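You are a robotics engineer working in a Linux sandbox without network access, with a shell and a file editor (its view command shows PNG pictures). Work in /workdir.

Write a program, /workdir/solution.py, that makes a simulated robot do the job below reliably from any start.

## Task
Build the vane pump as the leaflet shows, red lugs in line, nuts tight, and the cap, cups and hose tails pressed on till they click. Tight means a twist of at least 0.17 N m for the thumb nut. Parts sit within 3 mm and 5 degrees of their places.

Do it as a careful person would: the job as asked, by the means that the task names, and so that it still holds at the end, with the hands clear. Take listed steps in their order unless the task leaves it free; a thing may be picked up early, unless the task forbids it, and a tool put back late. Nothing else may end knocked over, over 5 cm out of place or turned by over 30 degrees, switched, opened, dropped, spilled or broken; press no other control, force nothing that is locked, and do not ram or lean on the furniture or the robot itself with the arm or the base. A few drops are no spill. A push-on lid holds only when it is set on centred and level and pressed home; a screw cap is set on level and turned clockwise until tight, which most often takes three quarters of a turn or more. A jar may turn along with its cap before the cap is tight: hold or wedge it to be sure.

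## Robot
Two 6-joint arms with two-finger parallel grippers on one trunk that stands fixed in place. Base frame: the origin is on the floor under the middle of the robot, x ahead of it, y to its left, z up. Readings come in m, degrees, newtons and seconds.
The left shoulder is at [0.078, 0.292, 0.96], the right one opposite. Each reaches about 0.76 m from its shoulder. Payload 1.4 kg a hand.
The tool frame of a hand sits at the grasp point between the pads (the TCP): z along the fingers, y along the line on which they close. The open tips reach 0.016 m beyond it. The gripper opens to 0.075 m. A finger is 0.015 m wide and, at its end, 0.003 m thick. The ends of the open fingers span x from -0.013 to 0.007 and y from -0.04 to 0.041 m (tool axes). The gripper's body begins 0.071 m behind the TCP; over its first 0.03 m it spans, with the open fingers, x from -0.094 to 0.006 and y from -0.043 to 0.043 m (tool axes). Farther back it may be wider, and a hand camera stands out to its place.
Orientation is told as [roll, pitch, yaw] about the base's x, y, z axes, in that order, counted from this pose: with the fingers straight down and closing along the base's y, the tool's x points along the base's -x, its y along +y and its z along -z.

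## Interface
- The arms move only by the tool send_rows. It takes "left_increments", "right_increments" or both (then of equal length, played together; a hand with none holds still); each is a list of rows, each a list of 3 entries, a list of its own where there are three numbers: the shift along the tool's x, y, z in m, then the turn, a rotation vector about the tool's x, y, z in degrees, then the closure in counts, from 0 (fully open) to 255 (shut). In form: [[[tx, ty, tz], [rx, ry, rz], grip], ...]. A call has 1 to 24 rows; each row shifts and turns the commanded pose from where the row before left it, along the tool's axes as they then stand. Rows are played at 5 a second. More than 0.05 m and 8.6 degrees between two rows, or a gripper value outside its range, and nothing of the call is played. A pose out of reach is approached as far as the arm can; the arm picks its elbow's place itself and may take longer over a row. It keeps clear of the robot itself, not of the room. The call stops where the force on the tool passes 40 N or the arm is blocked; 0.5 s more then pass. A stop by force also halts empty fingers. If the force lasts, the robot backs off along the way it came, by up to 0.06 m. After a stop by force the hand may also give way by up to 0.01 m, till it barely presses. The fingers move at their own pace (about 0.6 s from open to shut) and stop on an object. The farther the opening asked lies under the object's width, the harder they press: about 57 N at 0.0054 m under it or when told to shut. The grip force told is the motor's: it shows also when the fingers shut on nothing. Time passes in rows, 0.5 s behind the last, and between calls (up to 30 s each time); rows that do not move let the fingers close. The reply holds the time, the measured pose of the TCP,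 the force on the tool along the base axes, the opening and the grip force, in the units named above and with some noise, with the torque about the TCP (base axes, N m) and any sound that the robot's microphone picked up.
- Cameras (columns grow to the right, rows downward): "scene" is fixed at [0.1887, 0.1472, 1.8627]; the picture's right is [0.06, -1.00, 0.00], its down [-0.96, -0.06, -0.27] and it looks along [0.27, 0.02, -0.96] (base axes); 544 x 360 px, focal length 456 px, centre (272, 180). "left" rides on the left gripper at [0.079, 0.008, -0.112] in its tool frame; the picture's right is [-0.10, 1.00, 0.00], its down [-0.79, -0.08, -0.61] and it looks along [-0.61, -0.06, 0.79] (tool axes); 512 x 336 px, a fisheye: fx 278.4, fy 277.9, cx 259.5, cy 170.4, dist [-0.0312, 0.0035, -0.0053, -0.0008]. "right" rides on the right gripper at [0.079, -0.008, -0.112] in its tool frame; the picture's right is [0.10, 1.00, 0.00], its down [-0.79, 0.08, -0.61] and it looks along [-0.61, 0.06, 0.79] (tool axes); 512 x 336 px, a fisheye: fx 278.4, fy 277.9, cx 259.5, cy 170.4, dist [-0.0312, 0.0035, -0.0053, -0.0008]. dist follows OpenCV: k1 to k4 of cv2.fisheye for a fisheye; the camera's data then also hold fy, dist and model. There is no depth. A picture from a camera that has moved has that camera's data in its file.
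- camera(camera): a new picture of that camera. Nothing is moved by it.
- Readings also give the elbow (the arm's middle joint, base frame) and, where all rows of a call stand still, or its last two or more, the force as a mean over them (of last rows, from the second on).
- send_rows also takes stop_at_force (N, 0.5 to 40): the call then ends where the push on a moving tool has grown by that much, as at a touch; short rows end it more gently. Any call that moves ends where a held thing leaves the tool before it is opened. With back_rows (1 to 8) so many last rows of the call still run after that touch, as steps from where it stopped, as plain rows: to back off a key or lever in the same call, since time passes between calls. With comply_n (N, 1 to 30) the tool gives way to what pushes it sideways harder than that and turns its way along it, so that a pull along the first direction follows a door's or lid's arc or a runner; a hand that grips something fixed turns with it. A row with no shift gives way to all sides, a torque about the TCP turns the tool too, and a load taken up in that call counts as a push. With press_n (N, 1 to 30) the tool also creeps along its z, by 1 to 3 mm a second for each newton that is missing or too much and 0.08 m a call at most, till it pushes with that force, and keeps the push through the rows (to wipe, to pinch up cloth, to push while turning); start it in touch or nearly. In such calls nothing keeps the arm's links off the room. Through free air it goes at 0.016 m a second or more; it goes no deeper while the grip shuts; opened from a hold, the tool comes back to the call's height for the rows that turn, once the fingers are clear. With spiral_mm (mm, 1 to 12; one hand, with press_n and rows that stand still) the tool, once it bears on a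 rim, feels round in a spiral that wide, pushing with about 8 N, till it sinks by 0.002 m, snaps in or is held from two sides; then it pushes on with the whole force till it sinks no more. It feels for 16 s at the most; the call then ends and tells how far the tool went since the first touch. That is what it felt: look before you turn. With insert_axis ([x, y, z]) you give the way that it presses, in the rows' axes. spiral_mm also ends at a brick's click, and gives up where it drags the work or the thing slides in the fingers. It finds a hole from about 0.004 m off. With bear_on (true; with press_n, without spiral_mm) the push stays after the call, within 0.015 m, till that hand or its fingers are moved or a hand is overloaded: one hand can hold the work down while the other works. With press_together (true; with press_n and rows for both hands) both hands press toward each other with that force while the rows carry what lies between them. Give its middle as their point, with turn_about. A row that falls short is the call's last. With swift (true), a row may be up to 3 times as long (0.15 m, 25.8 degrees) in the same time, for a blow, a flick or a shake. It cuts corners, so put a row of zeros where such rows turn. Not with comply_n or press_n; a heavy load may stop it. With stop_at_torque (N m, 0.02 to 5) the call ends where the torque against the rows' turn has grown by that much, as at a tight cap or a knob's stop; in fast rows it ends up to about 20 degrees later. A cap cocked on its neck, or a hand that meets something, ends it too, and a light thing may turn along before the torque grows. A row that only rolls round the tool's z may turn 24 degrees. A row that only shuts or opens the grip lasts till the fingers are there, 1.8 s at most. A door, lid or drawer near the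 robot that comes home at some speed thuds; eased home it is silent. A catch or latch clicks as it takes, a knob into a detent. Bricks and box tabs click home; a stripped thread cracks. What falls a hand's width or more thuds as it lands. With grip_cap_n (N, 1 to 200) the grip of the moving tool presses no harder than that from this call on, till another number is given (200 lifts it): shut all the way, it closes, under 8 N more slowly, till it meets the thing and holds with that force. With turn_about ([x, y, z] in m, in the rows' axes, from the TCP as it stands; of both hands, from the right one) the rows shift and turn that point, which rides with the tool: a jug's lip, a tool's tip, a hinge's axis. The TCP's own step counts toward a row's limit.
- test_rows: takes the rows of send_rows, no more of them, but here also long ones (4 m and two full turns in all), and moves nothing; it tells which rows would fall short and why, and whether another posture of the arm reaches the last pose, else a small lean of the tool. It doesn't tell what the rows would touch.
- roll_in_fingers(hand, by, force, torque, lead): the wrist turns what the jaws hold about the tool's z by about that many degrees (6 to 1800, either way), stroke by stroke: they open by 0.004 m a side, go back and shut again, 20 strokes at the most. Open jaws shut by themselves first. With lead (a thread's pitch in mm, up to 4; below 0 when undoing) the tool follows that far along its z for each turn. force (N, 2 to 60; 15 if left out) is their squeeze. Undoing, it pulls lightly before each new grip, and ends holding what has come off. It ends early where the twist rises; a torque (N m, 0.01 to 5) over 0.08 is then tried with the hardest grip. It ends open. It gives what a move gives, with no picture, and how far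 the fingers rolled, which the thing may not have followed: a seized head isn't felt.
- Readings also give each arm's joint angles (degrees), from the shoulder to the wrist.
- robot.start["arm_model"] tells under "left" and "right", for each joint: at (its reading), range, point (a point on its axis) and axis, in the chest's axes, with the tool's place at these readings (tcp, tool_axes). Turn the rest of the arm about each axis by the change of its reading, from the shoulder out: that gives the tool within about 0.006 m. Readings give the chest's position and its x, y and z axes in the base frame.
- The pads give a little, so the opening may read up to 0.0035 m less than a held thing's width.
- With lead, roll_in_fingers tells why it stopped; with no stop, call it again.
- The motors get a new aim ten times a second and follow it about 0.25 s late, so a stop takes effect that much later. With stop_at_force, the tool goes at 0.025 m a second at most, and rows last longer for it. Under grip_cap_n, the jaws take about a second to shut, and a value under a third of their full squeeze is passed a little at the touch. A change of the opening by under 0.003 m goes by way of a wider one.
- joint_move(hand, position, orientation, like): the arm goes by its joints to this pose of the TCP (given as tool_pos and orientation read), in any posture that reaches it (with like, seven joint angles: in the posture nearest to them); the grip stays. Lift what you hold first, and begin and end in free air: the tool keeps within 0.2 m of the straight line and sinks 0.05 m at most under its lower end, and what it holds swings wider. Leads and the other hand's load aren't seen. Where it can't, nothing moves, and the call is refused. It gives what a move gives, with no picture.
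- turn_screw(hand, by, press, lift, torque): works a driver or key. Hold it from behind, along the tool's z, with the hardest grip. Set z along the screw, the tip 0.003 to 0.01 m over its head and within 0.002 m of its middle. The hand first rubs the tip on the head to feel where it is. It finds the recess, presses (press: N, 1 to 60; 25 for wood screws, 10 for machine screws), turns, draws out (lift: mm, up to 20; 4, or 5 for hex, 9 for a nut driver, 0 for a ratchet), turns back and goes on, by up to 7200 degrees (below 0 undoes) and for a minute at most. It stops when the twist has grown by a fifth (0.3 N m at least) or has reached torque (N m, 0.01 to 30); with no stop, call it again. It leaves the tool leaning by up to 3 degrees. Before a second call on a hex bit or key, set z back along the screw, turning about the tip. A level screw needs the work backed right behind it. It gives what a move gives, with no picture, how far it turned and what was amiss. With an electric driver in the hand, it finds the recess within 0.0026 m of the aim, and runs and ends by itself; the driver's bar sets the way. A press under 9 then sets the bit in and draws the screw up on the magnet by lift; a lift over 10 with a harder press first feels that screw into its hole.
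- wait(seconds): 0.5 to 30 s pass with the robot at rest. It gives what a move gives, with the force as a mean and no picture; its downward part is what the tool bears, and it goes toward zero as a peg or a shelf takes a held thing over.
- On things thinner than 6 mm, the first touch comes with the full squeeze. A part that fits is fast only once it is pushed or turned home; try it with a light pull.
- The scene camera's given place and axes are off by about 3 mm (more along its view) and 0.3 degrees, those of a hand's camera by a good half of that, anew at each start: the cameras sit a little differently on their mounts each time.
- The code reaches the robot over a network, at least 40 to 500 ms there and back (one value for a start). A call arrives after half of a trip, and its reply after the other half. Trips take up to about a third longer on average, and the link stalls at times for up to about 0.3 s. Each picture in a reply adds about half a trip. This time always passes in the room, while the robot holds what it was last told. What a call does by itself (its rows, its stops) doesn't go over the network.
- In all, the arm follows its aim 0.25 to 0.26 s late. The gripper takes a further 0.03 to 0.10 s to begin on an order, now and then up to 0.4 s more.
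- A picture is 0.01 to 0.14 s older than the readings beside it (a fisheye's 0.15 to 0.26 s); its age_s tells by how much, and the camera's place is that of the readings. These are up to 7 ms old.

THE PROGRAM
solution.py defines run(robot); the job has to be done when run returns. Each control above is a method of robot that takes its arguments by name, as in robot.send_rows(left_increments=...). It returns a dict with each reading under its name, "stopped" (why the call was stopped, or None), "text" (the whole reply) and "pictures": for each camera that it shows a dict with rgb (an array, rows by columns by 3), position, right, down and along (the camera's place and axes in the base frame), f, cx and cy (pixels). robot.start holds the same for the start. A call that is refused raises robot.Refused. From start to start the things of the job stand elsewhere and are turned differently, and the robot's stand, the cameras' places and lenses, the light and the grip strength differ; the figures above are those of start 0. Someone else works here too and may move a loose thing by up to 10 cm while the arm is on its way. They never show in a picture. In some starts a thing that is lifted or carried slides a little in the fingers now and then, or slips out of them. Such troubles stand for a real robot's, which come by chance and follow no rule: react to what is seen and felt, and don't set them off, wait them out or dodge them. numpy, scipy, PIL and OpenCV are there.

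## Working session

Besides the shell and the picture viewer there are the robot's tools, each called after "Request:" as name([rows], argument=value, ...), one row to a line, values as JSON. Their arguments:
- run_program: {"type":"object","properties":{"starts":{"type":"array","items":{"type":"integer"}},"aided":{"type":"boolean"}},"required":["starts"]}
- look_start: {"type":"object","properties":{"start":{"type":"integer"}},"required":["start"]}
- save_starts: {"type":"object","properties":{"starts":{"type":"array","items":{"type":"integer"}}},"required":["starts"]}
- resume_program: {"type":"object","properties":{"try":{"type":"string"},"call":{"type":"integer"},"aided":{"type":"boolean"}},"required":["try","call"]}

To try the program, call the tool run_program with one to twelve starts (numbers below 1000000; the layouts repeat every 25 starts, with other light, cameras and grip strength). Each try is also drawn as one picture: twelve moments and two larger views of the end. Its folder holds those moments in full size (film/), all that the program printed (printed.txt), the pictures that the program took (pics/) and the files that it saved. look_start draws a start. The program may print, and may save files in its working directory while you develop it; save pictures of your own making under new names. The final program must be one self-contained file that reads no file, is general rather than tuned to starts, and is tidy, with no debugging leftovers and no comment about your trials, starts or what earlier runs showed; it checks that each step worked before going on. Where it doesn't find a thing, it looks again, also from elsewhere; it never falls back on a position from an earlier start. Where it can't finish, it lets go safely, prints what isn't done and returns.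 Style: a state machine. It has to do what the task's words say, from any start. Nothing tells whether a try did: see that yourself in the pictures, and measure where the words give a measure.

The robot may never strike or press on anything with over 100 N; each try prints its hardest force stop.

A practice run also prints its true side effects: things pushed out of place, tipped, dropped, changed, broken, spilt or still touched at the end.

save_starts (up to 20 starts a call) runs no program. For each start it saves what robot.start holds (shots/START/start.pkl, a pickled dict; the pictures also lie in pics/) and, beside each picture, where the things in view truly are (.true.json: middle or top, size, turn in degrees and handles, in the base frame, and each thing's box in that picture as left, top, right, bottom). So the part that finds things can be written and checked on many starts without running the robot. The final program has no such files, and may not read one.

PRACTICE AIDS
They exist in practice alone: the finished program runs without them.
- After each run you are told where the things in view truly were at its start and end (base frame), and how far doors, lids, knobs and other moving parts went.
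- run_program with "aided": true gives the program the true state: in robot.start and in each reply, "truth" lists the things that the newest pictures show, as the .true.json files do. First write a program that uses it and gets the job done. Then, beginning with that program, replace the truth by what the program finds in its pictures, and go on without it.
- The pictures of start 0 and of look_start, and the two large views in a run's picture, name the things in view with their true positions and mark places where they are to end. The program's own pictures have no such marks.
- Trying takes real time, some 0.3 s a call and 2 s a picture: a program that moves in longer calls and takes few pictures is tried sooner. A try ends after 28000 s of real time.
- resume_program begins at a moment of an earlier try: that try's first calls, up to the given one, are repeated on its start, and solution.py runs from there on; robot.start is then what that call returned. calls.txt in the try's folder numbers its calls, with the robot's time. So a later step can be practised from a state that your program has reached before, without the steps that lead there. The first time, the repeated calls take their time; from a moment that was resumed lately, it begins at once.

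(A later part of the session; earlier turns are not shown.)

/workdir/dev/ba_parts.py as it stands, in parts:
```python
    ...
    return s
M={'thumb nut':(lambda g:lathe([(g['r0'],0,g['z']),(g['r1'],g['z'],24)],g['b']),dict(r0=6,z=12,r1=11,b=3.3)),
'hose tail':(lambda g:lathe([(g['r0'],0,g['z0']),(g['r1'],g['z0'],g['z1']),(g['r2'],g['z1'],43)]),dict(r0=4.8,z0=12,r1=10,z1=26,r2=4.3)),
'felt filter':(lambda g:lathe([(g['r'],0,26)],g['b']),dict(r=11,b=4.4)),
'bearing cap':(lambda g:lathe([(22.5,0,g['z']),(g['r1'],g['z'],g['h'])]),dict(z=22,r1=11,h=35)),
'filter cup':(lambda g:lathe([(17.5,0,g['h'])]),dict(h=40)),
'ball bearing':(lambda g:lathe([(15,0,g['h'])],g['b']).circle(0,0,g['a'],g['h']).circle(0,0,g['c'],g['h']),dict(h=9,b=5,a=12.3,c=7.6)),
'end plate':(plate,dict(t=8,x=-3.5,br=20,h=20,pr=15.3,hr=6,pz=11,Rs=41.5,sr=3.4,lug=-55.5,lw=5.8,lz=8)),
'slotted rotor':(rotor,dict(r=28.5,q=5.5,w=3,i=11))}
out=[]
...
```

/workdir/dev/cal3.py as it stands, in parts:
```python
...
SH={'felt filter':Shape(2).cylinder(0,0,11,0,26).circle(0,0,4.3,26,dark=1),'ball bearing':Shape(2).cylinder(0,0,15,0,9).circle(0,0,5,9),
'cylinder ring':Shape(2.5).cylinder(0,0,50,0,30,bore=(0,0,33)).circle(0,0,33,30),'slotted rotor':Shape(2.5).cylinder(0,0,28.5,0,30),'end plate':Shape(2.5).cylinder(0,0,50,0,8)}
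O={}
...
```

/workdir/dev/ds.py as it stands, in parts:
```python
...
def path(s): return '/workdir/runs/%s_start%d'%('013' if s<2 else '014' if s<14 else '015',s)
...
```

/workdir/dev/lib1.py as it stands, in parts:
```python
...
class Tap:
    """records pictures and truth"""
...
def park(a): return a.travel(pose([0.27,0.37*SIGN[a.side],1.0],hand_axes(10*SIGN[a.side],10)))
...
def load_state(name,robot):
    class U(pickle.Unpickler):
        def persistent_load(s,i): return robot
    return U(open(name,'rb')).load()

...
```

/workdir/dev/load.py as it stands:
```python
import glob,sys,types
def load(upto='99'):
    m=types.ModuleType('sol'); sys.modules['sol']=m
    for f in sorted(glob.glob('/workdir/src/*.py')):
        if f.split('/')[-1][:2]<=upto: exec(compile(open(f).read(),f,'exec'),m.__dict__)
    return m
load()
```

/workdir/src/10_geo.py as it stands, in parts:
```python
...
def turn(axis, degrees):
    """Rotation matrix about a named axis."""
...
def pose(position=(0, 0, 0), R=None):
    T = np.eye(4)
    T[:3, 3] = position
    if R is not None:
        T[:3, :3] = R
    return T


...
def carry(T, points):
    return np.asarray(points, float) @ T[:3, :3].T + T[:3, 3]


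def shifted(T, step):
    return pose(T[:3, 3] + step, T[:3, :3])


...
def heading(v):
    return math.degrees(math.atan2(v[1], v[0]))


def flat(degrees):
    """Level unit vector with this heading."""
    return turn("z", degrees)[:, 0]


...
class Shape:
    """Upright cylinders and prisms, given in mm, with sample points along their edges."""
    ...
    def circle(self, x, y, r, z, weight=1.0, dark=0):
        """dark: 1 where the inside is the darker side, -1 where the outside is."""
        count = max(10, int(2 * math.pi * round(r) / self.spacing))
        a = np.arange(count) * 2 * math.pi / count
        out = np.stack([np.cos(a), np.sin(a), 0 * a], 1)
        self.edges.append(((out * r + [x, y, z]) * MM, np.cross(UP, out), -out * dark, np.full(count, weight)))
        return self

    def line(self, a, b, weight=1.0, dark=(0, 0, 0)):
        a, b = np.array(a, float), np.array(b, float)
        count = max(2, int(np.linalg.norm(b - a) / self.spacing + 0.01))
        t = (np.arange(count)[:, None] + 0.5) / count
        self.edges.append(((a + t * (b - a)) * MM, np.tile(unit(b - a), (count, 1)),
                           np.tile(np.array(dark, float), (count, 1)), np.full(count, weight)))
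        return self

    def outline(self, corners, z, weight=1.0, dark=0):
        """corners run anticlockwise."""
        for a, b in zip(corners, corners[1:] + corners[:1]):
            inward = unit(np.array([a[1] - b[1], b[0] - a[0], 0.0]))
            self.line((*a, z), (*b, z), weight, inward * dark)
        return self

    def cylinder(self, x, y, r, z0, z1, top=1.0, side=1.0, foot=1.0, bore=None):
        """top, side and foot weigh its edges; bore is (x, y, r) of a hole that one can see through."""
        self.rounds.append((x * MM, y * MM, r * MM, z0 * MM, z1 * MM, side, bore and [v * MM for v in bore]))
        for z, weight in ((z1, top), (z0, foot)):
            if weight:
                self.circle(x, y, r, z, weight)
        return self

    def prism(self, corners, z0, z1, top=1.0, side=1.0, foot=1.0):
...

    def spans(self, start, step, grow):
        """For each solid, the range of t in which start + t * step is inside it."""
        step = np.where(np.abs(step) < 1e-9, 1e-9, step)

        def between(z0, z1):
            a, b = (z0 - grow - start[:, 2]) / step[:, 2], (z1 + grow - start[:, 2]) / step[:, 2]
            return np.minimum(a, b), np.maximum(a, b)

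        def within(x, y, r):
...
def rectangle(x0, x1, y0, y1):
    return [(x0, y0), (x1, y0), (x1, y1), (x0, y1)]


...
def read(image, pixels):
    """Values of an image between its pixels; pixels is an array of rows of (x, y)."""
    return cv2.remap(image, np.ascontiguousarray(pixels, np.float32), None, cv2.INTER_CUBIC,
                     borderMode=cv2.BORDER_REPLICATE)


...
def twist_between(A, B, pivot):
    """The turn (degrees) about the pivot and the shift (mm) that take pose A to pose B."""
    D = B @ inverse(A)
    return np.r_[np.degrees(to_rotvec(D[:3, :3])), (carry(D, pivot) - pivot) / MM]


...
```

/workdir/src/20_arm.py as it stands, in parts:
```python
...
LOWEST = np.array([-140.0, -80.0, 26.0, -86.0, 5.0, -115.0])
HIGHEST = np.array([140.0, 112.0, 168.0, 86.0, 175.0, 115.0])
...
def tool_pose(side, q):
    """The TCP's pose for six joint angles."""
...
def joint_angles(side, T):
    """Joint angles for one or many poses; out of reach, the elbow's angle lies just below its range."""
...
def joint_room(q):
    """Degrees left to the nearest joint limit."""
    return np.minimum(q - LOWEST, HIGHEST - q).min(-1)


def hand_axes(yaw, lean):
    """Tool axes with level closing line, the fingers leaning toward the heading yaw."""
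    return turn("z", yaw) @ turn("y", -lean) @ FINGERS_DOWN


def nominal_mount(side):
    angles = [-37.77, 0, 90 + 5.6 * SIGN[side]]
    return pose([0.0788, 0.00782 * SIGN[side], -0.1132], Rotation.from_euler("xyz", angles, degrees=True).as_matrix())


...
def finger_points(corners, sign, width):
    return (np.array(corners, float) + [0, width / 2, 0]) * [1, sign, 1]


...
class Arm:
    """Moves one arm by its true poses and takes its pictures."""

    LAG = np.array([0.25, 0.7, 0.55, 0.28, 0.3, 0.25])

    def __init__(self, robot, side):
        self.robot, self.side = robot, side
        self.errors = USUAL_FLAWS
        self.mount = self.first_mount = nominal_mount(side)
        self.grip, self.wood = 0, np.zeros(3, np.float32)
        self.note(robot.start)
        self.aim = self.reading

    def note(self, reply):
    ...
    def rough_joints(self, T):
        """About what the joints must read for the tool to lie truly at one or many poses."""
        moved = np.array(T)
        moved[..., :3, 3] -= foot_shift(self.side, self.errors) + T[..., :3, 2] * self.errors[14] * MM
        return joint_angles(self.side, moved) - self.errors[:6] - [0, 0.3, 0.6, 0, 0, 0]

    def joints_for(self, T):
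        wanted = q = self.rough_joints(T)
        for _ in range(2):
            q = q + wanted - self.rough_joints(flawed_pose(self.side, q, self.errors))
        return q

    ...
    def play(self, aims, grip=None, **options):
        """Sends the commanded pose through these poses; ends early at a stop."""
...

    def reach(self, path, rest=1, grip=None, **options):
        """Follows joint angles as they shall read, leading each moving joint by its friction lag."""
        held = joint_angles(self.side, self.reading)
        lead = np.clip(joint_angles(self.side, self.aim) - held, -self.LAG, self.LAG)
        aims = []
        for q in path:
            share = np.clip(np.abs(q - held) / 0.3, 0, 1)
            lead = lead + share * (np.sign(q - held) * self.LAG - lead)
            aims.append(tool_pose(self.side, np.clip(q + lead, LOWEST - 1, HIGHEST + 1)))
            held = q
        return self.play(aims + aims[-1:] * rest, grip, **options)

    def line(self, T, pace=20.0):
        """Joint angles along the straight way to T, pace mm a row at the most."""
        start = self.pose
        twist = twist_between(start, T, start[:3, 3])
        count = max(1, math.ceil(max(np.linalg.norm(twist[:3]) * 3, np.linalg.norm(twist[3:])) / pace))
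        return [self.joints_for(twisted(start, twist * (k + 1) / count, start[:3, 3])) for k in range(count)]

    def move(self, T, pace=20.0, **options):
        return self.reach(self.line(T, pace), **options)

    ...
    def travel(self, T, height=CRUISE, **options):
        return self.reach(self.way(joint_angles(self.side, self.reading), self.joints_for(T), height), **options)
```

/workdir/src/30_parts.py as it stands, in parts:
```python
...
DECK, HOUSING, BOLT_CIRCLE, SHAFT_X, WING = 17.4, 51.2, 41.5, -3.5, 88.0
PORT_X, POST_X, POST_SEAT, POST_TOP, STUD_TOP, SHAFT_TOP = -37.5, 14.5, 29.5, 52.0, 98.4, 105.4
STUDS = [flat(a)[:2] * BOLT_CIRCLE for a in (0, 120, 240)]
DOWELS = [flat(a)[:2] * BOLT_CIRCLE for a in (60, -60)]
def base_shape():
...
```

View /workdir/v/b.png

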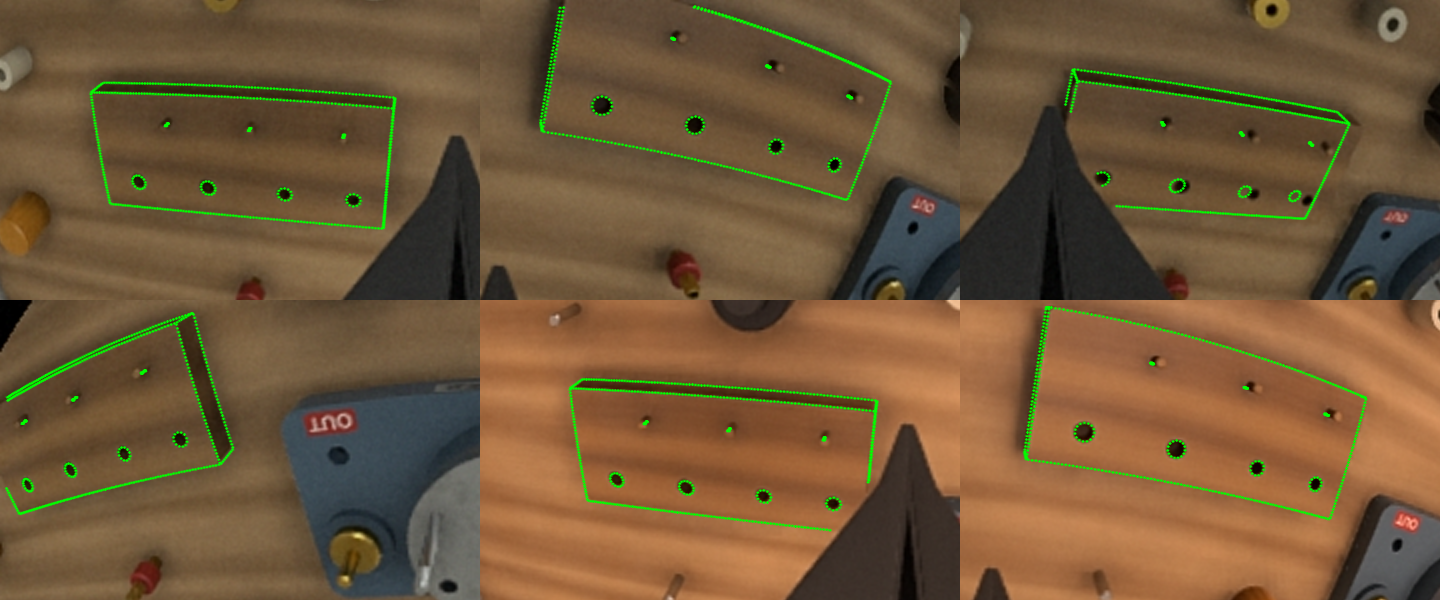

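```bash
cd /workdir
cat >> src/30_parts.py <<'E'


def lathe(steps, bore=0.0):
    shape = Shape(1.5)
    for r, z0, z1 in steps:
        shape.cylinder(0, 0, r, z0, z1)
    if bore:
        shape.circle(0, 0, bore, steps[-1][2] - 0.01, dark=1).circle(0, 0, bore, 0.01, dark=1)
    return shape


def rotor_shape():
    shape = Shape(2).cylinder(0, 0, 28.5, 0, 30).outline(rectangle(-5.6, 5.6, -5.6, 5.6), 30, dark=1)
    for R in (turn("z", a) for a in range(0, 360, 90)):
        shape.line(R @ [11.1, -2.8, 30], R @ [11.1, 2.8, 30], 1, R[:, 0])
        for sign in (1, -1):
            shape.line(R @ [11.1, 2.8 * sign, 30], R @ [28, 2.8 * sign, 30], 1, -sign * R[:, 1])
    return shape


def ring_shape():
    shape = Shape(2.5).cylinder(0, 0, 50, 0, 30, bore=(0, 0, 33)).circle(0, 0, 33, 30).circle(0, 0, 33, 0, 0.5)
    for holes, r in ((STUDS, 3.4), (DOWELS, 4.4)):
        for hole in holes:
            shape.circle(*hole, r, 30, dark=1)
    return shape.prism(rectangle(-55.7, -49.5, -5.8, 5.8), 0, 29.3)


def plate_shape():
    shape = Shape(2.5).cylinder(0, 0, 50, 0, 8).cylinder(SHAFT_X, 0, 18.6, 8, 19.7).circle(SHAFT_X, 0, 15.7, 19.7)
    for hole in STUDS:
        shape.circle(*hole, 3.2, 8, dark=1)
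    return shape.prism(rectangle(-55.7, -49.5, -5.8, 5.8), 0, 7.3)


def holder_shape():
    return Shape(2.5).prism(rectangle(-18, 18, -67.7, 67.7), 0, 17)


def rack_shape():
    shape = Shape(2.5).prism(rectangle(-41.8, 41.8, -98, 98), 0, 17)
    for y, r in ((78, 4.4), (34, 4.4), (-18, 5.1), (-70, 5.1)):
        shape.circle(22, y, r, 17, 2.0, dark=1)
    for y in (70, 14, -42):
        shape.cylinder(-22, y, 2.4, 17, 27, 0, 0, 0)
    return shape


PAD = np.array([-1.0, 0.0, 7.0]) * MM


class Kind:
    """A sort of part. A grip is a point between the pads, the fingers' heading and the width there."""

    def __init__(self, name, shape, grips, period=0, flips=False, tumbles=True, squeeze=35.0):
        self.name, self.shape, self.period, self.flips, self.squeeze = name, shape, period, flips, squeeze
        self.points = np.concatenate(list(shape.pieces()))
        self.height, self.radius = self.points[:, 2].max(), np.hypot(*self.points[:, :2].T).max()
        over = pose(UP * self.height, turn("y", 180))
        turns = [pose(R=turn("z", a)) for a in range(0, 360, period or 15)]
        self.symmetries = np.array(turns + [over @ T for T in turns if flips])
        self.rests = [np.eye(4)] + [over] * (tumbles and not flips)
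        if tumbles:
            self.rests.append(pose([0, self.height / 2, self.points[:, 1].max()], turn("x", 90)))
        leans = range(-170, 181, 10) if tumbles else range(-30, 61, 10)
        self.grasps = np.array([pose(np.array(point) * MM, hand_axes(yaw, lean)) @ pose(-PAD)
                                for point, yaw, _ in grips for lean in leans])
        self.widths = np.repeat([width for _, _, width in grips], len(leans))


def round_kind(name, steps, bore, station, width, **options):
    return Kind(name, lathe(steps, bore), [((0, 0, station), 0, width)], **options)


DOWEL = round_kind("dowel pin", [(3.9, 0, 28)], 0, 23, 7.8, flips=True)
NUT = round_kind("thumb nut", [(5.9, 0, 12.2), (11, 12.2, 24)], 3.1, 19, 22)
FILTER = round_kind("felt filter", [(11, 0, 26)], 4.4, 20, 22, flips=True)
CAP = round_kind("bearing cap", [(22.5, 0, 22), (11, 22, 35)], 0, 32, 22)
CUP = round_kind("filter cup", [(17.5, 0, 41)], 0, 30, 35)
BLUE_TAIL, RED_TAIL = (round_kind(colour + " hose tail", [(4.8, 0, 12), (10, 12, 26), (4.4, 26, 43)], 0, 22, 20)
                       for colour in ("blue", "red"))
BEARING = Kind("ball bearing", lathe([(15, 0, 8.6)], 5.1).circle(0, 0, 12.3, 8.6).circle(0, 0, 7.75, 8.6),
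               [((0, 0, 9), 0, 30)], tumbles=False)
VANE = Kind("carbon vane", Shape(1.5).prism(rectangle(-8.4, 8.4, -2.4, 2.4), 0, 29),
            [((x, 0, 25), 0, 4.8) for x in (0, -4, 4)] + [((0, 0, 25), 90, 16.8)], 180, flips=True)
ROTOR = Kind("slotted rotor", rotor_shape(), [((0, 0, 23), yaw, 57) for yaw in range(0, 90, 15)], 90, tumbles=False,
             squeeze=50)
RING = Kind("cylinder ring", ring_shape(), [((*flat(a)[:2] * BOLT_CIRCLE, 22), a + side, 17)
                                            for a in range(0, 360, 15) if abs(a - 180) > 15 for side in (90, -90)],
            360, tumbles=False, squeeze=55)
PLATE = Kind("end plate", plate_shape(), [((SHAFT_X, 0, 17), yaw, 37.2) for yaw in range(0, 360, 15)], 360,
             tumbles=False, squeeze=50)
E
python - <<'E'
import re
p='/workdir/src/10_geo.py'; s=open(p).read()
s=s.replace('''    def spans(self, start, step, grow):''','''    def pieces(self):
        """Corner points of convex pieces that make up the solids."""
        rim = np.array([flat(a)[:2] for a in range(0, 361, 15)])
        plans = list(self.prisms)
        for x, y, r, z0, z1, _, bore in self.rounds:
            outer = rim * r + [x, y]
            if bore:
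                inner = rim * bore[2] + bore[:2]
                plans += [(np.r_[outer[k:k + 2], inner[k:k + 2]], z0, z1) for k in range(len(rim) - 1)]
            else:
                plans.append((outer, z0, z1))
        for corners, z0, z1 in plans:
            yield np.c_[np.tile(corners, (2, 1)), np.repeat([z0, z1], len(corners))]

    def spans(self, start, step, grow):''')
open(p,'w').write(s)
E
cat > src/50_plan.py <<'E'


# ---------------------------------------------------------------- room for the hand

class Relief:
    """Heights over the bench on a millimetre grid, widened sideways by each of four margins."""

    MARGINS, CORNER, SIZE = (1, 3, 7, 14), np.array([0.0, -0.8, TABLE]), (1050, 1700)

    def __init__(self, solids):
        self.layers = np.zeros((len(self.MARGINS), *self.SIZE), np.uint8)
        pieces = [(carry(T, piece) - self.CORNER) / MM for shape, T in solids for piece in shape.pieces()]
        for piece in sorted(pieces, key=lambda piece: piece[:, 2].max()):
            hull = cv2.convexHull(np.round(piece[:, [1, 0]] * 8).astype(np.int32))
            top = int(np.clip(round(piece[:, 2].max()), 0, 255))
            for layer, margin in zip(self.layers, self.MARGINS):
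                cv2.fillConvexPoly(layer, hull, top, shift=3)
                cv2.polylines(layer, [hull], True, top, 2 * margin, shift=3)

    def depths(self, poses, points):
        """For each margin and pose, how many mm the deepest of these points lies under the relief."""
        R, offset = np.float32(poses[:, :3, :3]), np.float32((poses[:, :3, 3:] - self.CORNER[:, None]) / MM)
        x, y, z = np.moveaxis(R @ np.float32(points.T / MM) + offset, 1, 0)
        cells = (np.clip(x + 0.5, 0, self.SIZE[0] - 1).astype(np.int32) * self.SIZE[1]
                 + np.clip(y + 0.5, 0, self.SIZE[1] - 1).astype(np.int32))
        return np.array([(layer.ravel()[cells] - z).max(1) for layer in self.layers])


def box_points(xs, ys, zs, spacing):
    axes = [np.linspace(a, b, math.ceil((b - a) / spacing) + 1) for a, b in (xs, ys, zs)]
    grid = np.stack(np.meshgrid(*axes), -1).reshape(-1, 3)
    return grid[((grid == grid.min(0)) | (grid == grid.max(0))).any(1)]


@functools.lru_cache(maxsize=None)
def hand_points(side, opening):
    """Points on the outside of the hand, in the tool's frame."""
    finger = [(x, y, 14.05 - 0.367 * x) for x in (-6.4, -2, 3, 7.5) for y in (0, 3)]
    for z in (*range(10, -30, -5), *range(-32, -70, -8)):
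        back, thickness = -6.4 + 0.675 * (z - 16.4), np.interp(z, [-62, -50, -12, 12], [26, 23.5, 7.7, 3])
        finger += list(box_points((back, 8), (0, thickness), (z, z), 6 if z > -30 else 9))
    parts = [finger_points(finger, sign, opening) for sign in (1, -1)]
    parts += [box_points((-94, 8), (-46, 46), (-112, -68), 13), box_points((-86, 0), (-42, 42), (-205, -125), 21),
              box_points((63, 95), (-17, 17), (-132, -98), 12) + [0, 8 * SIGN[side], 0],
              box_points((16, 56), (-15, 15), (-130, -112), 15)]
    return np.concatenate(parts) * MM


def tool_costs(arm, relief, tools, openings, most_lift, lift_cost):
    """How awkward each of these tool poses is, and by how many mm it must be raised to be clear."""
    costs, lifts = np.full(len(tools), np.inf), np.zeros(len(tools))
    level = np.flatnonzero((np.abs(tools[:, 2, 1]) < 0.2) & (tools[:, 2, 2] < -0.4))
    q, above = arm.rough_joints(tools[level]), tools[level]
    above[:, 2, 3] += 0.04
    room = np.minimum(joint_room(q), joint_room(arm.rough_joints(above)))
    lean = np.degrees(np.arctan2(-tools[level, 2, 0], -tools[level, 2, 2]))
    strain = (((lean - 15) / 30) ** 2 + ((q[:, 4] - 90) / 45) ** 2 + (q[:, 5] / 110) ** 2
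              + np.maximum(1 - room / 15, 0) ** 2 * 2 + np.maximum(1 - (q[:, 2] - LOWEST[2]) / 35, 0) ** 2 * 2)
    for opening in np.unique(openings[level]):
        chosen = (openings[level] == opening) & (room > 0)
        needs = np.maximum(relief.depths(tools[level[chosen]], hand_points(arm.side, opening)) + 0.5, 0)
        options = np.where(needs <= most_lift, needs * lift_cost + [[5], [2], [0.6], [0]], np.inf)
        costs[level[chosen]] = strain[chosen] + options.min(0)
        lifts[level[chosen]] = np.take_along_axis(needs, options.argmin(0)[None], 0)[0]
    return costs, lifts


# ---------------------------------------------------------------- choosing grasps

def opening_for(width, gap):
    return np.minimum(np.round(width + 2 * gap), 75)


def ways_to_hold(arm, relief, kind, T, grasps, openings, most_lift=4.0, lift_cost=0.5):
    """For each grasp of a part at pose T, the best of its like poses: costs, poses of the part and lifts."""
    like = T @ kind.symmetries
    tools = (like[:, None] @ grasps).reshape(-1, 4, 4)
    found = tool_costs(arm, relief, tools, np.tile(openings, len(like)), most_lift, lift_cost)
    costs, lifts = (values.reshape(len(like), -1) for values in found)
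    best, each = costs.argmin(0), np.arange(len(grasps))
    return costs[best, each], like[best], lifts[best, each]
E
cat > dev/p1.py <<'E'
from lib1 import *
class FakeRobot: pass
def fake_arm(side):
    a=Arm.__new__(Arm); a.side=side; a.errors=USUAL_FLAWS; a.mount=nominal_mount(side); return a
arms=[fake_arm(s) for s in SIGN]
def at(x,y,z,yaw=0): return pose(np.array([x,y,z])*MM,turn('z',yaw))
SEATS=[(DOWEL,at(*h,HOUSING-14),6) for h in DOWELS]+[(ROTOR,at(SHAFT_X,0,HOUSING),12),(RING,at(0,0,HOUSING),18)]
SEATS+=[(VANE,at(*(flat(a)[:2]*19.8+[SHAFT_X,0]),HOUSING,a),18) for a in (0,90,180,270)]+[(PLATE,at(0,0,81.2),5)]
SEATS+=[(NUT,at(*s,89.2),1) for s in STUDS]+[(BEARING,at(SHAFT_X,0,92),12),(CAP,at(SHAFT_X,0,90),2)]
SEATS+=[(FILTER,at(POST_X,y,POST_SEAT),8) for y in (88,-88)]+[(CUP,at(POST_X,y,23.4),2) for y in (88,-88)]+[(BLUE_TAIL,at(PORT_X,88,5.4),2),(RED_TAIL,at(PORT_X,-88,5.4),2)]
if __name__=='__main__':
  for px,py in ((.45,.094),(.55,.094),(.55,-.004),(.55,-.054)):
    P=pose([px,py,TABLE]); solids=[(base_shape(),P)]; print('pump',px,py); t=time.time()
    for kind,S,most in SEATS:
        R=Relief(solids); out=[]
        for a in arms:
            c,like,l=ways_to_hold(a,R,kind,P@S,kind.grasps,opening_for(kind.widths,2.5),most,0.1); k=c.argmin(); T=like[k]@kind.grasps[k]
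            out.append('%s %4.1f n=%3d lean %3.0f yaw %4.0f w %2.0f lift %4.1f'%(a.side[0],c[k],np.isfinite(c).sum(),math.degrees(math.atan2(-T[2,0],-T[2,2])),heading(T[:3,1])-90,kind.widths[k],l[k]))
        print('  %-14s'%kind.name,' | '.join(out)); solids.append((kind.shape,P@S))
    print(time.time()-t)
E
cd dev; python p1.py
```

```text
pump 0.45 0.094
  dowel pin      l  0.3 n= 13 lean  10 yaw   30 w  8 lift  0.0 | r  1.5 n=  4 lean  30 yaw   60 w  8 lift  2.2
  dowel pin      l  0.0 n= 13 lean  10 yaw  -30 w  8 lift  0.0 | r  0.5 n= 11 lean  30 yaw   75 w  8 lift  0.0
  slotted rotor  l  1.1 n= 47 lean  30 yaw  -60 w 57 lift  0.0 | r  0.9 n= 23 lean  30 yaw   60 w 57 lift  0.0
  cylinder ring  l  1.6 n=182 lean  20 yaw  -30 w 17 lift 15.3 | r  1.8 n= 77 lean  20 yaw   30 w 17 lift 15.3
  carbon vane    l  2.1 n=  9 lean  10 yaw    0 w  5 lift 13.6 | r  4.6 n=  1 lean  30 yaw    0 w  5 lift 14.7
  carbon vane    l  3.8 n= 38 lean  10 yaw  -90 w  5 lift 14.0 | r  4.5 n=  1 lean  30 yaw   90 w  5 lift 14.7
  carbon vane    l  2.4 n= 18 lean  30 yaw   -0 w  5 lift 13.3 | r  2.6 n= 15 lean  30 yaw   -0 w  5 lift 13.3
  carbon vane    l  3.7 n= 12 lean  10 yaw  -90 w  5 lift 13.6 | r  4.1 n= 14 lean  20 yaw   90 w  5 lift 14.1
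  end plate      l  0.2 n=121 lean  10 yaw  -75 w 37 lift  0.0 | r  0.4 n= 38 lean  30 yaw   75 w 37 lift  0.0
  thumb nut      l  0.0 n= 13 lean  20 yaw  -30 w 22 lift  0.0 | r  0.7 n=  8 lean  40 yaw   30 w 22 lift  0.0
  thumb nut      l  0.1 n= 13 lean  20 yaw  -30 w 22 lift  0.3 | r  1.1 n=  8 lean  30 yaw   75 w 22 lift  0.4
  thumb nut      l  0.1 n= 13 lean  20 yaw  -30 w 22 lift  0.3 | r  0.1 n= 12 lean  20 yaw   45 w 22 lift  0.3
  ball bearing   l  1.6 n= 10 lean  20 yaw  -30 w 30 lift  9.9 | r  1.9 n=  5 lean  30 yaw   75 w 30 lift  8.5
  bearing cap    l  0.0 n= 12 lean  10 yaw  -30 w 22 lift  0.0 | r  0.3 n=  8 lean  30 yaw   45 w 22 lift  0.0
  felt filter    l  0.6 n= 25 lean  10 yaw  -15 w 22 lift  0.0 | r  5.7 n=  3 lean  60 yaw    0 w 22 lift  0.0
  felt filter    l  0.7 n= 25 lean  20 yaw  -60 w 22 lift  0.0 | r  0.6 n= 25 lean  20 yaw   30 w 22 lift  0.0
  filter cup     l  0.9 n= 13 lean  30 yaw  -30 w 35 lift  0.0 | r  inf n=  0 lean -170 yaw    0 w 35 lift  0.0
  filter cup     l  0.7 n= 13 lean  20 yaw  -60 w 35 lift  0.0 | r  0.8 n= 13 lean  20 yaw   60 w 35 lift  1.1
  blue hose tail l  0.3 n= 11 lean  30 yaw  -30 w 20 lift  0.0 | r  2.6 n=  2 lean  50 yaw    0 w 20 lift  0.0
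  red hose tail  l  0.9 n= 11 lean  10 yaw  -75 w 20 lift  1.6 | r  0.3 n= 11 lean  30 yaw   30 w 20 lift  0.0
0.4070441722869873
pump 0.55 0.094
  dowel pin      l  0.7 n= 11 lean  20 yaw  -15 w  8 lift  0.0 | r  8.7 n=  1 lean  60 yaw    0 w  8 lift  0.8
  dowel pin      l  1.3 n=  7 lean  30 yaw  -60 w  8 lift  2.2 | r  1.7 n=  3 lean  40 yaw   60 w  8 lift  0.1
  slotted rotor  l  1.1 n= 24 lean  30 yaw  -60 w 57 lift  0.0 | r  1.7 n=  8 lean  40 yaw   60 w 57 lift  0.0
  cylinder ring  l  1.6 n= 92 lean  20 yaw  -30 w 17 lift 15.3 | r  2.5 n= 28 lean  40 yaw   30 w 17 lift 17.1
  carbon vane    l  3.2 n=  3 lean  20 yaw    0 w  5 lift 16.4 | r  inf n=  0 lean -170 yaw    0 w  5 lift  0.0
  carbon vane    l  4.4 n= 35 lean  20 yaw  -90 w  5 lift 14.1 | r  inf n=  0 lean -170 yaw   90 w  5 lift  0.0
  carbon vane    l  2.3 n= 17 lean  30 yaw   -0 w  5 lift 13.3 | r  3.9 n=  9 lean  40 yaw   -0 w  5 lift 14.1
  carbon vane    l  4.7 n=  1 lean  30 yaw  -90 w  5 lift 14.7 | r  6.9 n=  6 lean  50 yaw   90 w  5 lift 17.1
  end plate      l  0.7 n= 54 lean  20 yaw  -30 w 37 lift  0.0 | r  1.5 n= 18 lean  40 yaw   45 w 37 lift  0.0
  thumb nut      l  0.3 n=  7 lean  30 yaw  -15 w 22 lift  0.0 | r  1.5 n=  2 lean  50 yaw   30 w 22 lift  0.0
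  thumb nut      l  0.1 n= 13 lean  20 yaw  -15 w 22 lift  0.3 | r  2.5 n=  3 lean  50 yaw   75 w 22 lift  0.0
  thumb nut      l  0.1 n= 11 lean  20 yaw  -30 w 22 lift  0.3 | r  0.7 n=  4 lean  40 yaw   45 w 22 lift  0.0
  ball bearing   l  1.7 n=  8 lean  20 yaw  -30 w 30 lift  9.9 | r  2.5 n=  3 lean  40 yaw   30 w 30 lift  9.7
  bearing cap    l  0.1 n= 10 lean  20 yaw  -30 w 22 lift  0.0 | r  1.2 n=  3 lean  40 yaw   45 w 22 lift  0.0
  felt filter    l  0.6 n= 25 lean  20 yaw  -15 w 22 lift  0.0 | r  inf n=  0 lean -170 yaw    0 w 22 lift  0.0
  felt filter    l  1.9 n= 14 lean  40 yaw   15 w 22 lift  0.0 | r  1.0 n= 14 lean  30 yaw   30 w 22 lift  0.0
  filter cup     l  0.9 n= 13 lean  30 yaw  -30 w 35 lift  0.0 | r  inf n=  0 lean -170 yaw    0 w 35 lift  0.0
  filter cup     l  3.3 n=  6 lean  40 yaw   15 w 35 lift  0.0 | r  1.0 n=  7 lean  30 yaw   30 w 35 lift  0.0
  blue hose tail l  0.3 n= 11 lean  30 yaw  -30 w 20 lift  0.0 | r  3.4 n=  1 lean  50 yaw   15 w 20 lift  0.0
  red hose tail  l  1.1 n= 10 lean  30 yaw   30 w 20 lift  0.0 | r  0.3 n=  9 lean  30 yaw   30 w 20 lift  0.0
0.2545127868652344
pump 0.55 -0.004
  dowel pin      l  1.1 n=  8 lean  30 yaw  -15 w  8 lift  2.1 | r  3.4 n=  3 lean  40 yaw    0 w  8 lift  2.0
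  dowel pin      l  3.5 n=  3 lean  40 yaw    0 w  8 lift  2.0 | r  1.1 n=  8 lean  30 yaw   15 w  8 lift  2.1
  slotted rotor  l  1.1 n= 15 lean  30 yaw  -60 w 57 lift  0.0 | r  1.1 n= 15 lean  30 yaw   60 w 57 lift  0.0
  cylinder ring  l  1.9 n= 53 lean  30 yaw  -30 w 17 lift 16.3 | r  1.9 n= 58 lean  30 yaw   30 w 17 lift 16.3
  carbon vane    l  inf n=  0 lean -170 yaw    0 w  5 lift  0.0 | r  6.0 n=  1 lean  30 yaw    0 w  5 lift 14.7
  carbon vane    l  6.4 n= 22 lean  50 yaw  -90 w  5 lift 17.1 | r  inf n=  0 lean -170 yaw   90 w  5 lift  0.0
  carbon vane    l  2.4 n= 12 lean  30 yaw   -0 w  5 lift 13.3 | r  2.4 n= 13 lean  30 yaw   -0 w  5 lift 13.3
  carbon vane    l  inf n=  0 lean -170 yaw  -90 w  5 lift  0.0 | r  6.4 n= 24 lean  50 yaw   90 w  5 lift 17.1
  end plate      l  0.9 n= 33 lean  30 yaw  -30 w 37 lift  0.0 | r  0.9 n= 35 lean  30 yaw   30 w 37 lift  0.0
  thumb nut      l  0.7 n=  4 lean  40 yaw  -30 w 22 lift  0.0 | r  0.7 n=  4 lean  40 yaw   30 w 22 lift  0.0
  thumb nut      l  0.3 n= 11 lean  30 yaw  -30 w 22 lift  0.0 | r  1.1 n=  7 lean  30 yaw   15 w 22 lift  0.5
  thumb nut      l  1.4 n=  6 lean  30 yaw  -15 w 22 lift  0.5 | r  0.2 n= 11 lean  20 yaw   30 w 22 lift  0.3
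  ball bearing   l  1.9 n=  5 lean  30 yaw  -30 w 30 lift  9.7 | r  1.8 n=  6 lean  30 yaw   30 w 30 lift  9.7
  bearing cap    l  0.4 n=  7 lean  30 yaw  -30 w 22 lift  0.0 | r  0.3 n=  7 lean  30 yaw   30 w 22 lift  0.0
  felt filter    l  0.8 n= 21 lean  20 yaw  -30 w 22 lift  0.0 | r  4.7 n=  4 lean  60 yaw  -15 w 22 lift  0.0
  felt filter    l  5.1 n=  3 lean  60 yaw    0 w 22 lift  0.0 | r  0.7 n= 21 lean  20 yaw   30 w 22 lift  0.0
  filter cup     l  0.9 n= 11 lean  30 yaw  -30 w 35 lift  0.0 | r  4.7 n=  1 lean  60 yaw  -15 w 35 lift  0.0
  filter cup     l  5.5 n=  1 lean  60 yaw   15 w 35 lift  0.0 | r  0.9 n= 11 lean  30 yaw   30 w 35 lift  0.0
  blue hose tail l  0.3 n= 11 lean  30 yaw  -30 w 20 lift  0.0 | r  1.8 n=  3 lean  40 yaw    0 w 20 lift  0.0
  red hose tail  l  1.9 n=  3 lean  40 yaw    0 w 20 lift  0.0 | r  0.3 n= 11 lean  30 yaw   30 w 20 lift  0.0
0.25982046127319336
pump 0.55 -0.054
  dowel pin      l  1.5 n=  5 lean  40 yaw  -60 w  8 lift  0.1 | r  1.6 n=  4 lean  30 yaw   60 w  8 lift  2.2
  dowel pin      l  7.4 n=  2 lean  50 yaw    0 w  8 lift  0.6 | r  0.9 n= 10 lean  30 yaw   75 w  8 lift  0.0
  slotted rotor  l  1.5 n= 10 lean  40 yaw  -60 w 57 lift  0.0 | r  1.1 n= 21 lean  30 yaw   60 w 57 lift  0.0
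  cylinder ring  l  2.4 n= 42 lean  40 yaw  -30 w 17 lift 17.1 | r  1.9 n= 81 lean  20 yaw   15 w 17 lift 17.1
  carbon vane    l  inf n=  0 lean -170 yaw    0 w  5 lift  0.0 | r  3.9 n=  1 lean  30 yaw    0 w  5 lift 14.7
  carbon vane    l  6.4 n=  6 lean  50 yaw  -90 w  5 lift 17.1 | r  inf n=  0 lean -170 yaw   90 w  5 lift  0.0
  carbon vane    l  3.1 n= 10 lean  40 yaw   -0 w  5 lift 14.1 | r  2.3 n= 15 lean  30 yaw   -0 w  5 lift 13.3
  carbon vane    l  inf n=  0 lean -170 yaw  -90 w  5 lift  0.0 | r  4.8 n= 30 lean  30 yaw   90 w  5 lift 16.4
  end plate      l  1.3 n= 22 lean  40 yaw  -60 w 37 lift  4.0 | r  0.8 n= 48 lean  30 yaw   75 w 37 lift  0.0
  thumb nut      l  1.4 n=  3 lean  50 yaw  -30 w 22 lift  0.0 | r  0.7 n=  6 lean  30 yaw   30 w 22 lift  0.0
  thumb nut      l  0.3 n=  8 lean  30 yaw  -30 w 22 lift  0.0 | r  0.8 n= 11 lean  30 yaw  -15 w 22 lift  0.5
  thumb nut      l  2.5 n=  3 lean  50 yaw  -75 w 22 lift  0.0 | r  0.1 n= 12 lean  20 yaw   30 w 22 lift  0.3
  ball bearing   l  2.3 n=  3 lean  40 yaw  -30 w 30 lift  9.7 | r  1.8 n=  7 lean  30 yaw   30 w 30 lift  9.7
  bearing cap    l  0.7 n=  3 lean  40 yaw  -45 w 22 lift  0.0 | r  0.3 n=  8 lean  30 yaw   30 w 22 lift  0.0
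  felt filter    l  0.9 n= 17 lean  30 yaw  -30 w 22 lift  0.0 | r  3.0 n=  7 lean  50 yaw  -15 w 22 lift  0.0
  felt filter    l  6.3 n=  2 lean  60 yaw    0 w 22 lift  0.0 | r  0.6 n= 23 lean  20 yaw   15 w 22 lift  0.0
  filter cup     l  0.9 n=  9 lean  30 yaw  -30 w 35 lift  0.0 | r  4.1 n=  4 lean  60 yaw  -15 w 35 lift  0.0
  filter cup     l  inf n=  0 lean -170 yaw    0 w 35 lift  0.0 | r  0.9 n= 12 lean  30 yaw   30 w 35 lift  0.0
  blue hose tail l  0.3 n= 11 lean  30 yaw  -30 w 20 lift  0.0 | r  1.5 n=  7 lean  40 yaw  -15 w 20 lift  0.0
  red hose tail  l  2.3 n=  2 lean  50 yaw  -15 w 20 lift  0.0 | r  0.3 n= 11 lean  30 yaw   30 w 20 lift  0.0
0.26322054862976074
```

```bash
cd /workdir; python - <<'E'
p='/workdir/src/20_arm.py'; s=open(p).read()
a=s.index('    def reach(self, path'); b=s.index('    def line(self, T')
s=s[:a]+'''    def reach(self, path, rest=1, grip=None, free=True, **options):
        """Follows joint angles as they shall read, leading each joint by its lag, which moves in free air teach."""
        held, way, aims = self.joints, np.zeros(6), []
        lead = np.clip(joint_angles(self.side, self.aim) - held, *self.lags)
        for q in path:
            moving = np.abs(q - held) > self.SLIGHT
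            way, held = np.where(moving, np.sign(q - held), way), np.where(moving, q, held)
            lead = np.select([way < 0, way > 0], self.lags, lead)
            aims.append(tool_pose(self.side, np.clip(q + lead, LOWEST - 1, HIGHEST + 1)))
        done = self.play(aims + aims[-1:] * rest, grip, **options)
        if done and free and rest:
            lag, (back, forth) = joint_angles(self.side, self.aim) - self.joints, self.lags
            lag = np.clip(lag, -4, 4)
            self.lags = np.select([way < 0, way > 0], [
                np.array([lag, np.clip(forth, lag + self.LAG, lag + 3 * self.LAG)]),
                np.array([np.clip(back, lag - 3 * self.LAG, lag - self.LAG), lag])], self.lags)
        return done

'''+s[b:]
s=s.replace('''    LAG = np.array([0.25, 0.7, 0.55, 0.28, 0.3, 0.25])
''','''    LAG = np.array([0.25, 0.7, 0.55, 0.28, 0.3, 0.25])
    SLIGHT = np.array([0.04, 0.05, 0.06, 0.12, 0.12, 0.25])
''')
s=s.replace('''        self.grip, self.wood = 0, np.zeros(3, np.float32)
''','''        self.grip, self.wood, self.lags = 0, np.zeros(3, np.float32), np.array([-self.LAG, self.LAG])
''')
open(p,'w').write(s)
E
cat > dev/e1.py <<'E'
"""shared bits of the aided experiments"""
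from lib1 import *
KINDS={k.name:k for k in (DOWEL,NUT,FILTER,CAP,CUP,BLUE_TAIL,RED_TAIL,BEARING,VANE,ROTOR,RING,PLATE)}
def at(x,y,z,yaw=0): return pose(np.array([x,y,z])*MM,turn('z',yaw))
class Thing:
    def __init__(s,kind,T): s.kind,s.pose=kind,T
def things_of(T):
    return [Thing(KINDS[t['name']],pose([*t['centre'][:2],t['foot_top_z'][0]],turn('z',(t['yaw']+90*(t['name'] in('cylinder ring','end plate')))*bool(KINDS[t['name']].period)))) for t in T if t['name'] in KINDS and not t['tilt']]
def off(arm,T): return twist_between(T,arm.pose,T[:3,3])[3:]
def settle(arm,T,tol=0.5,tries=4,pace=8):
    for k in range(tries):
        arm.move(T,pace); e=off(arm,T); print('     settle',k,e)
        if np.hypot(*e[:2])<tol and abs(e[2])<2*tol: break
E
cat > solution.py <<'E'
import sys,os; sys.path.insert(0,'/workdir/dev')
from e1 import *
@logged
def run(robot):
    r=Tap(robot); arms,C,T=load_state('/workdir/runs/019_start21/state.pkl',r); left,right=arms
    for a in arms: a.lags=np.array([-a.LAG,a.LAG])
    for a,G in ((right,pose([0.50,-0.05,0.88],hand_axes(25,28))),(right,pose([0.30,-0.2,0.84],hand_axes(20,5))),(right,pose([0.6,-0.2,0.82],hand_axes(40,35))),(right,pose([0.45,-0.3,0.82],hand_axes(-40,20)))):
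        print('goal',a.joints_for(G))
        a.travel(shifted(G,UP*0.045)); print('  hover',off(a,shifted(G,UP*0.045)))
        for h in (0.025,0.010,0): a.move(shifted(G,UP*h),8); print('  ',h,off(a,shifted(G,UP*h)),a.lags.ravel())
        for d in ((0,0,0),(1,0,0),(1,1,0),(-1,1,0),(-1,-1,0)):
            print('  to',d); settle(a,shifted(G,np.array(d)*MM),0.3)
    park(a)
E
```

```text
(no output)
```

Request:
resume_program(try="019_start21", call=43, aided=true)

```text
start 21: the program ran to its end; ended at 197 s after 95 calls; force stops 0; side effects: none; picture: runs/020_start21/film.png
truly, at the start (base frame, m): slotted rotor middle [0.302, -0.022, 0.755], turned -81.0 degrees; cylinder ring middle [0.504, 0.246, 0.755], turned 70.0 degrees; end plate middle [0.471, 0.421, 0.75], turned 111.0 degrees; carbon vane middle [0.306, 0.421, 0.763], turned -2.0 degrees; carbon vane middle [0.305, 0.389, 0.763], turned -2.0 degrees; carbon vane middle [0.303, 0.357, 0.763], turned -2.0 degrees; carbon vane middle [0.302, 0.325, 0.763], turned -2.0 degrees; ball bearing middle [0.25, -0.294, 0.744], turned 21.0 degrees; felt filter middle [0.251, -0.128, 0.753], turned 59.0 degrees; felt filter middle [0.309, -0.38, 0.753], turned -70.0 degrees; thumb nut middle [0.262, -0.209, 0.752], turned 109.0 degrees; thumb nut middle [0.596, -0.365, 0.752], turned 136.0 degrees; thumb nut middle [0.611, -0.287, 0.752], turned -83.0 degrees; blue hose tail middle [0.594, 0.037, 0.761], turned 133.0 degrees; red hose tail middle [0.481, -0.206, 0.761], turned 29.0 degrees; bearing cap middle [0.298, 0.094, 0.757], turned -43.0 degrees
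truly, at the end (base frame, m): slotted rotor middle [0.302, -0.022, 0.755], turned -81.0 degrees; cylinder ring middle [0.504, 0.246, 0.755], turned 70.0 degrees; end plate middle [0.471, 0.421, 0.75], turned 111.0 degrees; carbon vane middle [0.306, 0.421, 0.763], turned -2.0 degrees; carbon vane middle [0.305, 0.389, 0.763], turned -2.0 degrees; carbon vane middle [0.303, 0.357, 0.763], turned -2.0 degrees; carbon vane middle [0.302, 0.325, 0.763], turned -2.0 degrees; dowel pin middle [0.62, -0.138, 0.754], turned -70.0 degrees; dowel pin middle [0.615, -0.071, 0.754], turned -143.0 degrees; ball bearing middle [0.25, -0.294, 0.744], turned 21.0 degrees; felt filter middle [0.251, -0.128, 0.753], turned 59.0 degrees; felt filter middle [0.309, -0.38, 0.753], turned -70.0 degrees; thumb nut middle [0.262, -0.209, 0.752], turned 109.0 degrees; thumb nut middle [0.596, -0.365, 0.752], turned 136.0 degrees; thumb nut middle [0.611, -0.287, 0.752], turned -83.0 degrees; blue hose tail middle [0.594, 0.037, 0.761], turned 133.0 degrees
```

```bash
cd /workdir; cat $(ls -d runs/* | tail -1)/log.txt | cut -c1-150 | awk '/settle/{printf "%s ", substr($0,14); next}{print ""; printf "%s", $0}'
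```

```text
goal [29.11 41.44 72.52 40.97 91.99  5.36]
  hover [-1.16 -0.8  -2.27]
   0.025 [-2.93 -1.24 -2.69] [-0.25 -0.7  -1.66 -0.3  -0.3  -0.25  0.23  0.84 -0.01  0.54  0.4   0.29]
   0.01 [ 0.3  -1.77 -1.53] [-0.02 -0.7  -1.66 -0.32 -0.1  -0.04  0.23  0.72 -0.09  0.52  0.4   0.29]
   0 [1.78 0.87 3.08] [-0.04 -0.7  -0.88 -0.79 -0.1  -0.04  0.21  0.59  0.77  0.05  0.33  0.29]
  to (0, 0, 0) [ 0.84 -0.42  0.01]  [-2.28 -1.71 -2.38]  [2.2  1.17 0.54]  [-2.74 -1.7  -5.55] 
  to (1, 0, 0) [ 1.89 -0.56  3.38]  [-0.57  0.68  0.38]  [ 0.33 -0.24  0.47]  [ 0.23 -0.03  0.37] 
  to (1, 1, 0) [-0.78  0.19  0.47]  [ 0.04 -1.34  0.48]  [0.98 1.98 0.52]  [-0.33 -1.32 -2.77] 
  to (-1, 1, 0) [ 1.03  0.3  -0.75]  [-0.37 -0.4   1.4 ]  [-0.19  0.81  1.2 ]  [0.52 0.19 0.78] 
  to (-1, -1, 0) [-1.04  0.99  0.15]  [1.12 1.27 2.27]  [0.46 0.37 0.31]  [0.46 0.37 0.21] 
goal [ 21.39  13.28 123.06  42.08  90.13   3.06]
  hover [-3.1  -0.81 -0.91]
   0.025 [-0.75 -1.64 -1.78] [-0.08 -0.73 -0.3  -0.51 -0.44 -0.3   0.29  0.34  0.25 -0.06  0.16  0.29]
   0.01 [ 0.41  0.98 -0.02] [-0.08 -0.73 -0.3  -0.39 -0.2  -0.3   0.25  0.3   0.31 -0.06  0.16  0.29]
   0 [-1.24  0.18 -0.03] [-0.08 -0.73 -0.85  0.04 -0.2  -0.3   0.25  0.8  -0.3   0.32  0.19  0.29]
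  to (0, 0, 0) [-0.12 -0.47 -1.57]  [-0.49  0.88  0.25]  [2.4  0.11 2.28]  [0.69 0.15 2.38] 
  to (1, 0, 0) [-1.72 -0.98 -1.32]  [-0.77  0.76 -0.55]  [2.4  0.91 0.93]  [1.89 1.05 1.03] 
  to (1, 1, 0) [ 0.48 -0.14  1.73]  [-1.73 -1.25 -1.64]  [1.57 0.34 1.65]  [-0.83 -1.16 -1.2 ] 
  to (-1, 1, 0) [-1.46 -1.13  0.33]  [0.3  0.3  1.01]  [ 0.95 -1.28 -0.23]  [ 0.73  0.29 -0.18] 
  to (-1, -1, 0) [1.44 1.14 0.34]  [-0.02 -0.6   0.65]  [-0.04  0.12  0.85]  [1.52 1.35 0.07] 
goal [  6.77  53.13  67.41  31.84  71.94 -26.59]
  hover [1.37 2.01 2.42]
   0.025 [-0.91  0.19  1.94] [-0.12 -0.34 -0.33 -0.54 -0.26  0.02  0.32  0.73  0.45  0.17  0.12  0.46]
   0.01 [ 0.23 -0.28 -1.25] [-0.12 -0.34 -0.33 -0.25 -0.3   0.02  0.32  0.64  0.3   0.17  0.    0.46]
   0 [-0.1  -0.48  1.13] [-0.12 -0.34 -0.51 -0.11 -0.3   0.02  0.32  0.9   0.04  0.17  0.    0.46]
  to (0, 0, 0) [-0.75 -0.06 -2.64]  [-1.15  0.03 -2.08]  [-1.25 -0.08 -1.87]  [-0.87  0.53 -1.85] 
  to (1, 0, 0) [2.41 0.02 2.44]  [-1.2   1.46  0.29]  [0.07 0.14 1.25]  [ 0.49 -0.57 -1.01] 
  to (1, 1, 0) [-2.06  0.25 -2.24]  [-3.13  0.04 -4.37]  [-1.68  0.45 -1.54]  [ 4.62 -0.57  6.8 ] 
  to (-1, 1, 0) [-2.69 -0.15 -3.75]  [-0.77  0.85 -0.27]  [2.63 0.55 2.74]  [ 1.   -0.06  0.15] 
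  to (-1, -1, 0) [-1.71 -0.29 -1.41]  [ 0.63 -0.08 -0.81]  [1.79 0.22 1.06]  [-0.65  0.11 -0.72] 
goal [  1.2   30.05 104.01  33.86 103.27  41.09]
  hover [5.26 0.44 5.94]
   0.025 [-1.9   0.8  -1.65] [-0.14 -0.72 -0.44 -0.21 -0.31 -0.02  0.11  0.72  0.18  0.07  0.27  0.23]
   0.01 [-1.28 -0.52 -1.19] [-0.06 -0.72 -0.44 -0.86 -0.32 -0.26  0.19  0.37  0.52 -0.02  0.27  0.23]
   0 [0.45 0.92 0.56] [-0.1  -0.72 -0.44 -0.46 -0.32 -0.26  0.15  0.61  0.24 -0.02  0.27  0.23]
  to (0, 0, 0) [-0.52 -1.22 -0.53]  [1.23 0.45 0.37]  [-0.41 -0.61 -1.31]  [-0.32  0.21 -0.94] 
  to (1, 0, 0) [-0.54 -0.58 -0.61]  [-0.83  0.32 -1.16]  [-0.95  0.11 -0.09]  [0.42 0.43 0.9 ] 
  to (1, 1, 0) [-3.67 -0.07 -2.19]  [-2.13  0.04 -0.51]  [0.03 0.66 0.16]  [ 0.33 -0.37  0.28] 
  to (-1, 1, 0) [1.24 0.97 0.03]  [ 0.53 -0.78  2.28]  [1.31 0.86 2.21]  [-0.7  -0.77 -1.17] 
  to (-1, -1, 0) [-0.49  1.19 -1.43]  [ 0.18 -0.11 -0.09] 
real 44.747400999069214
```

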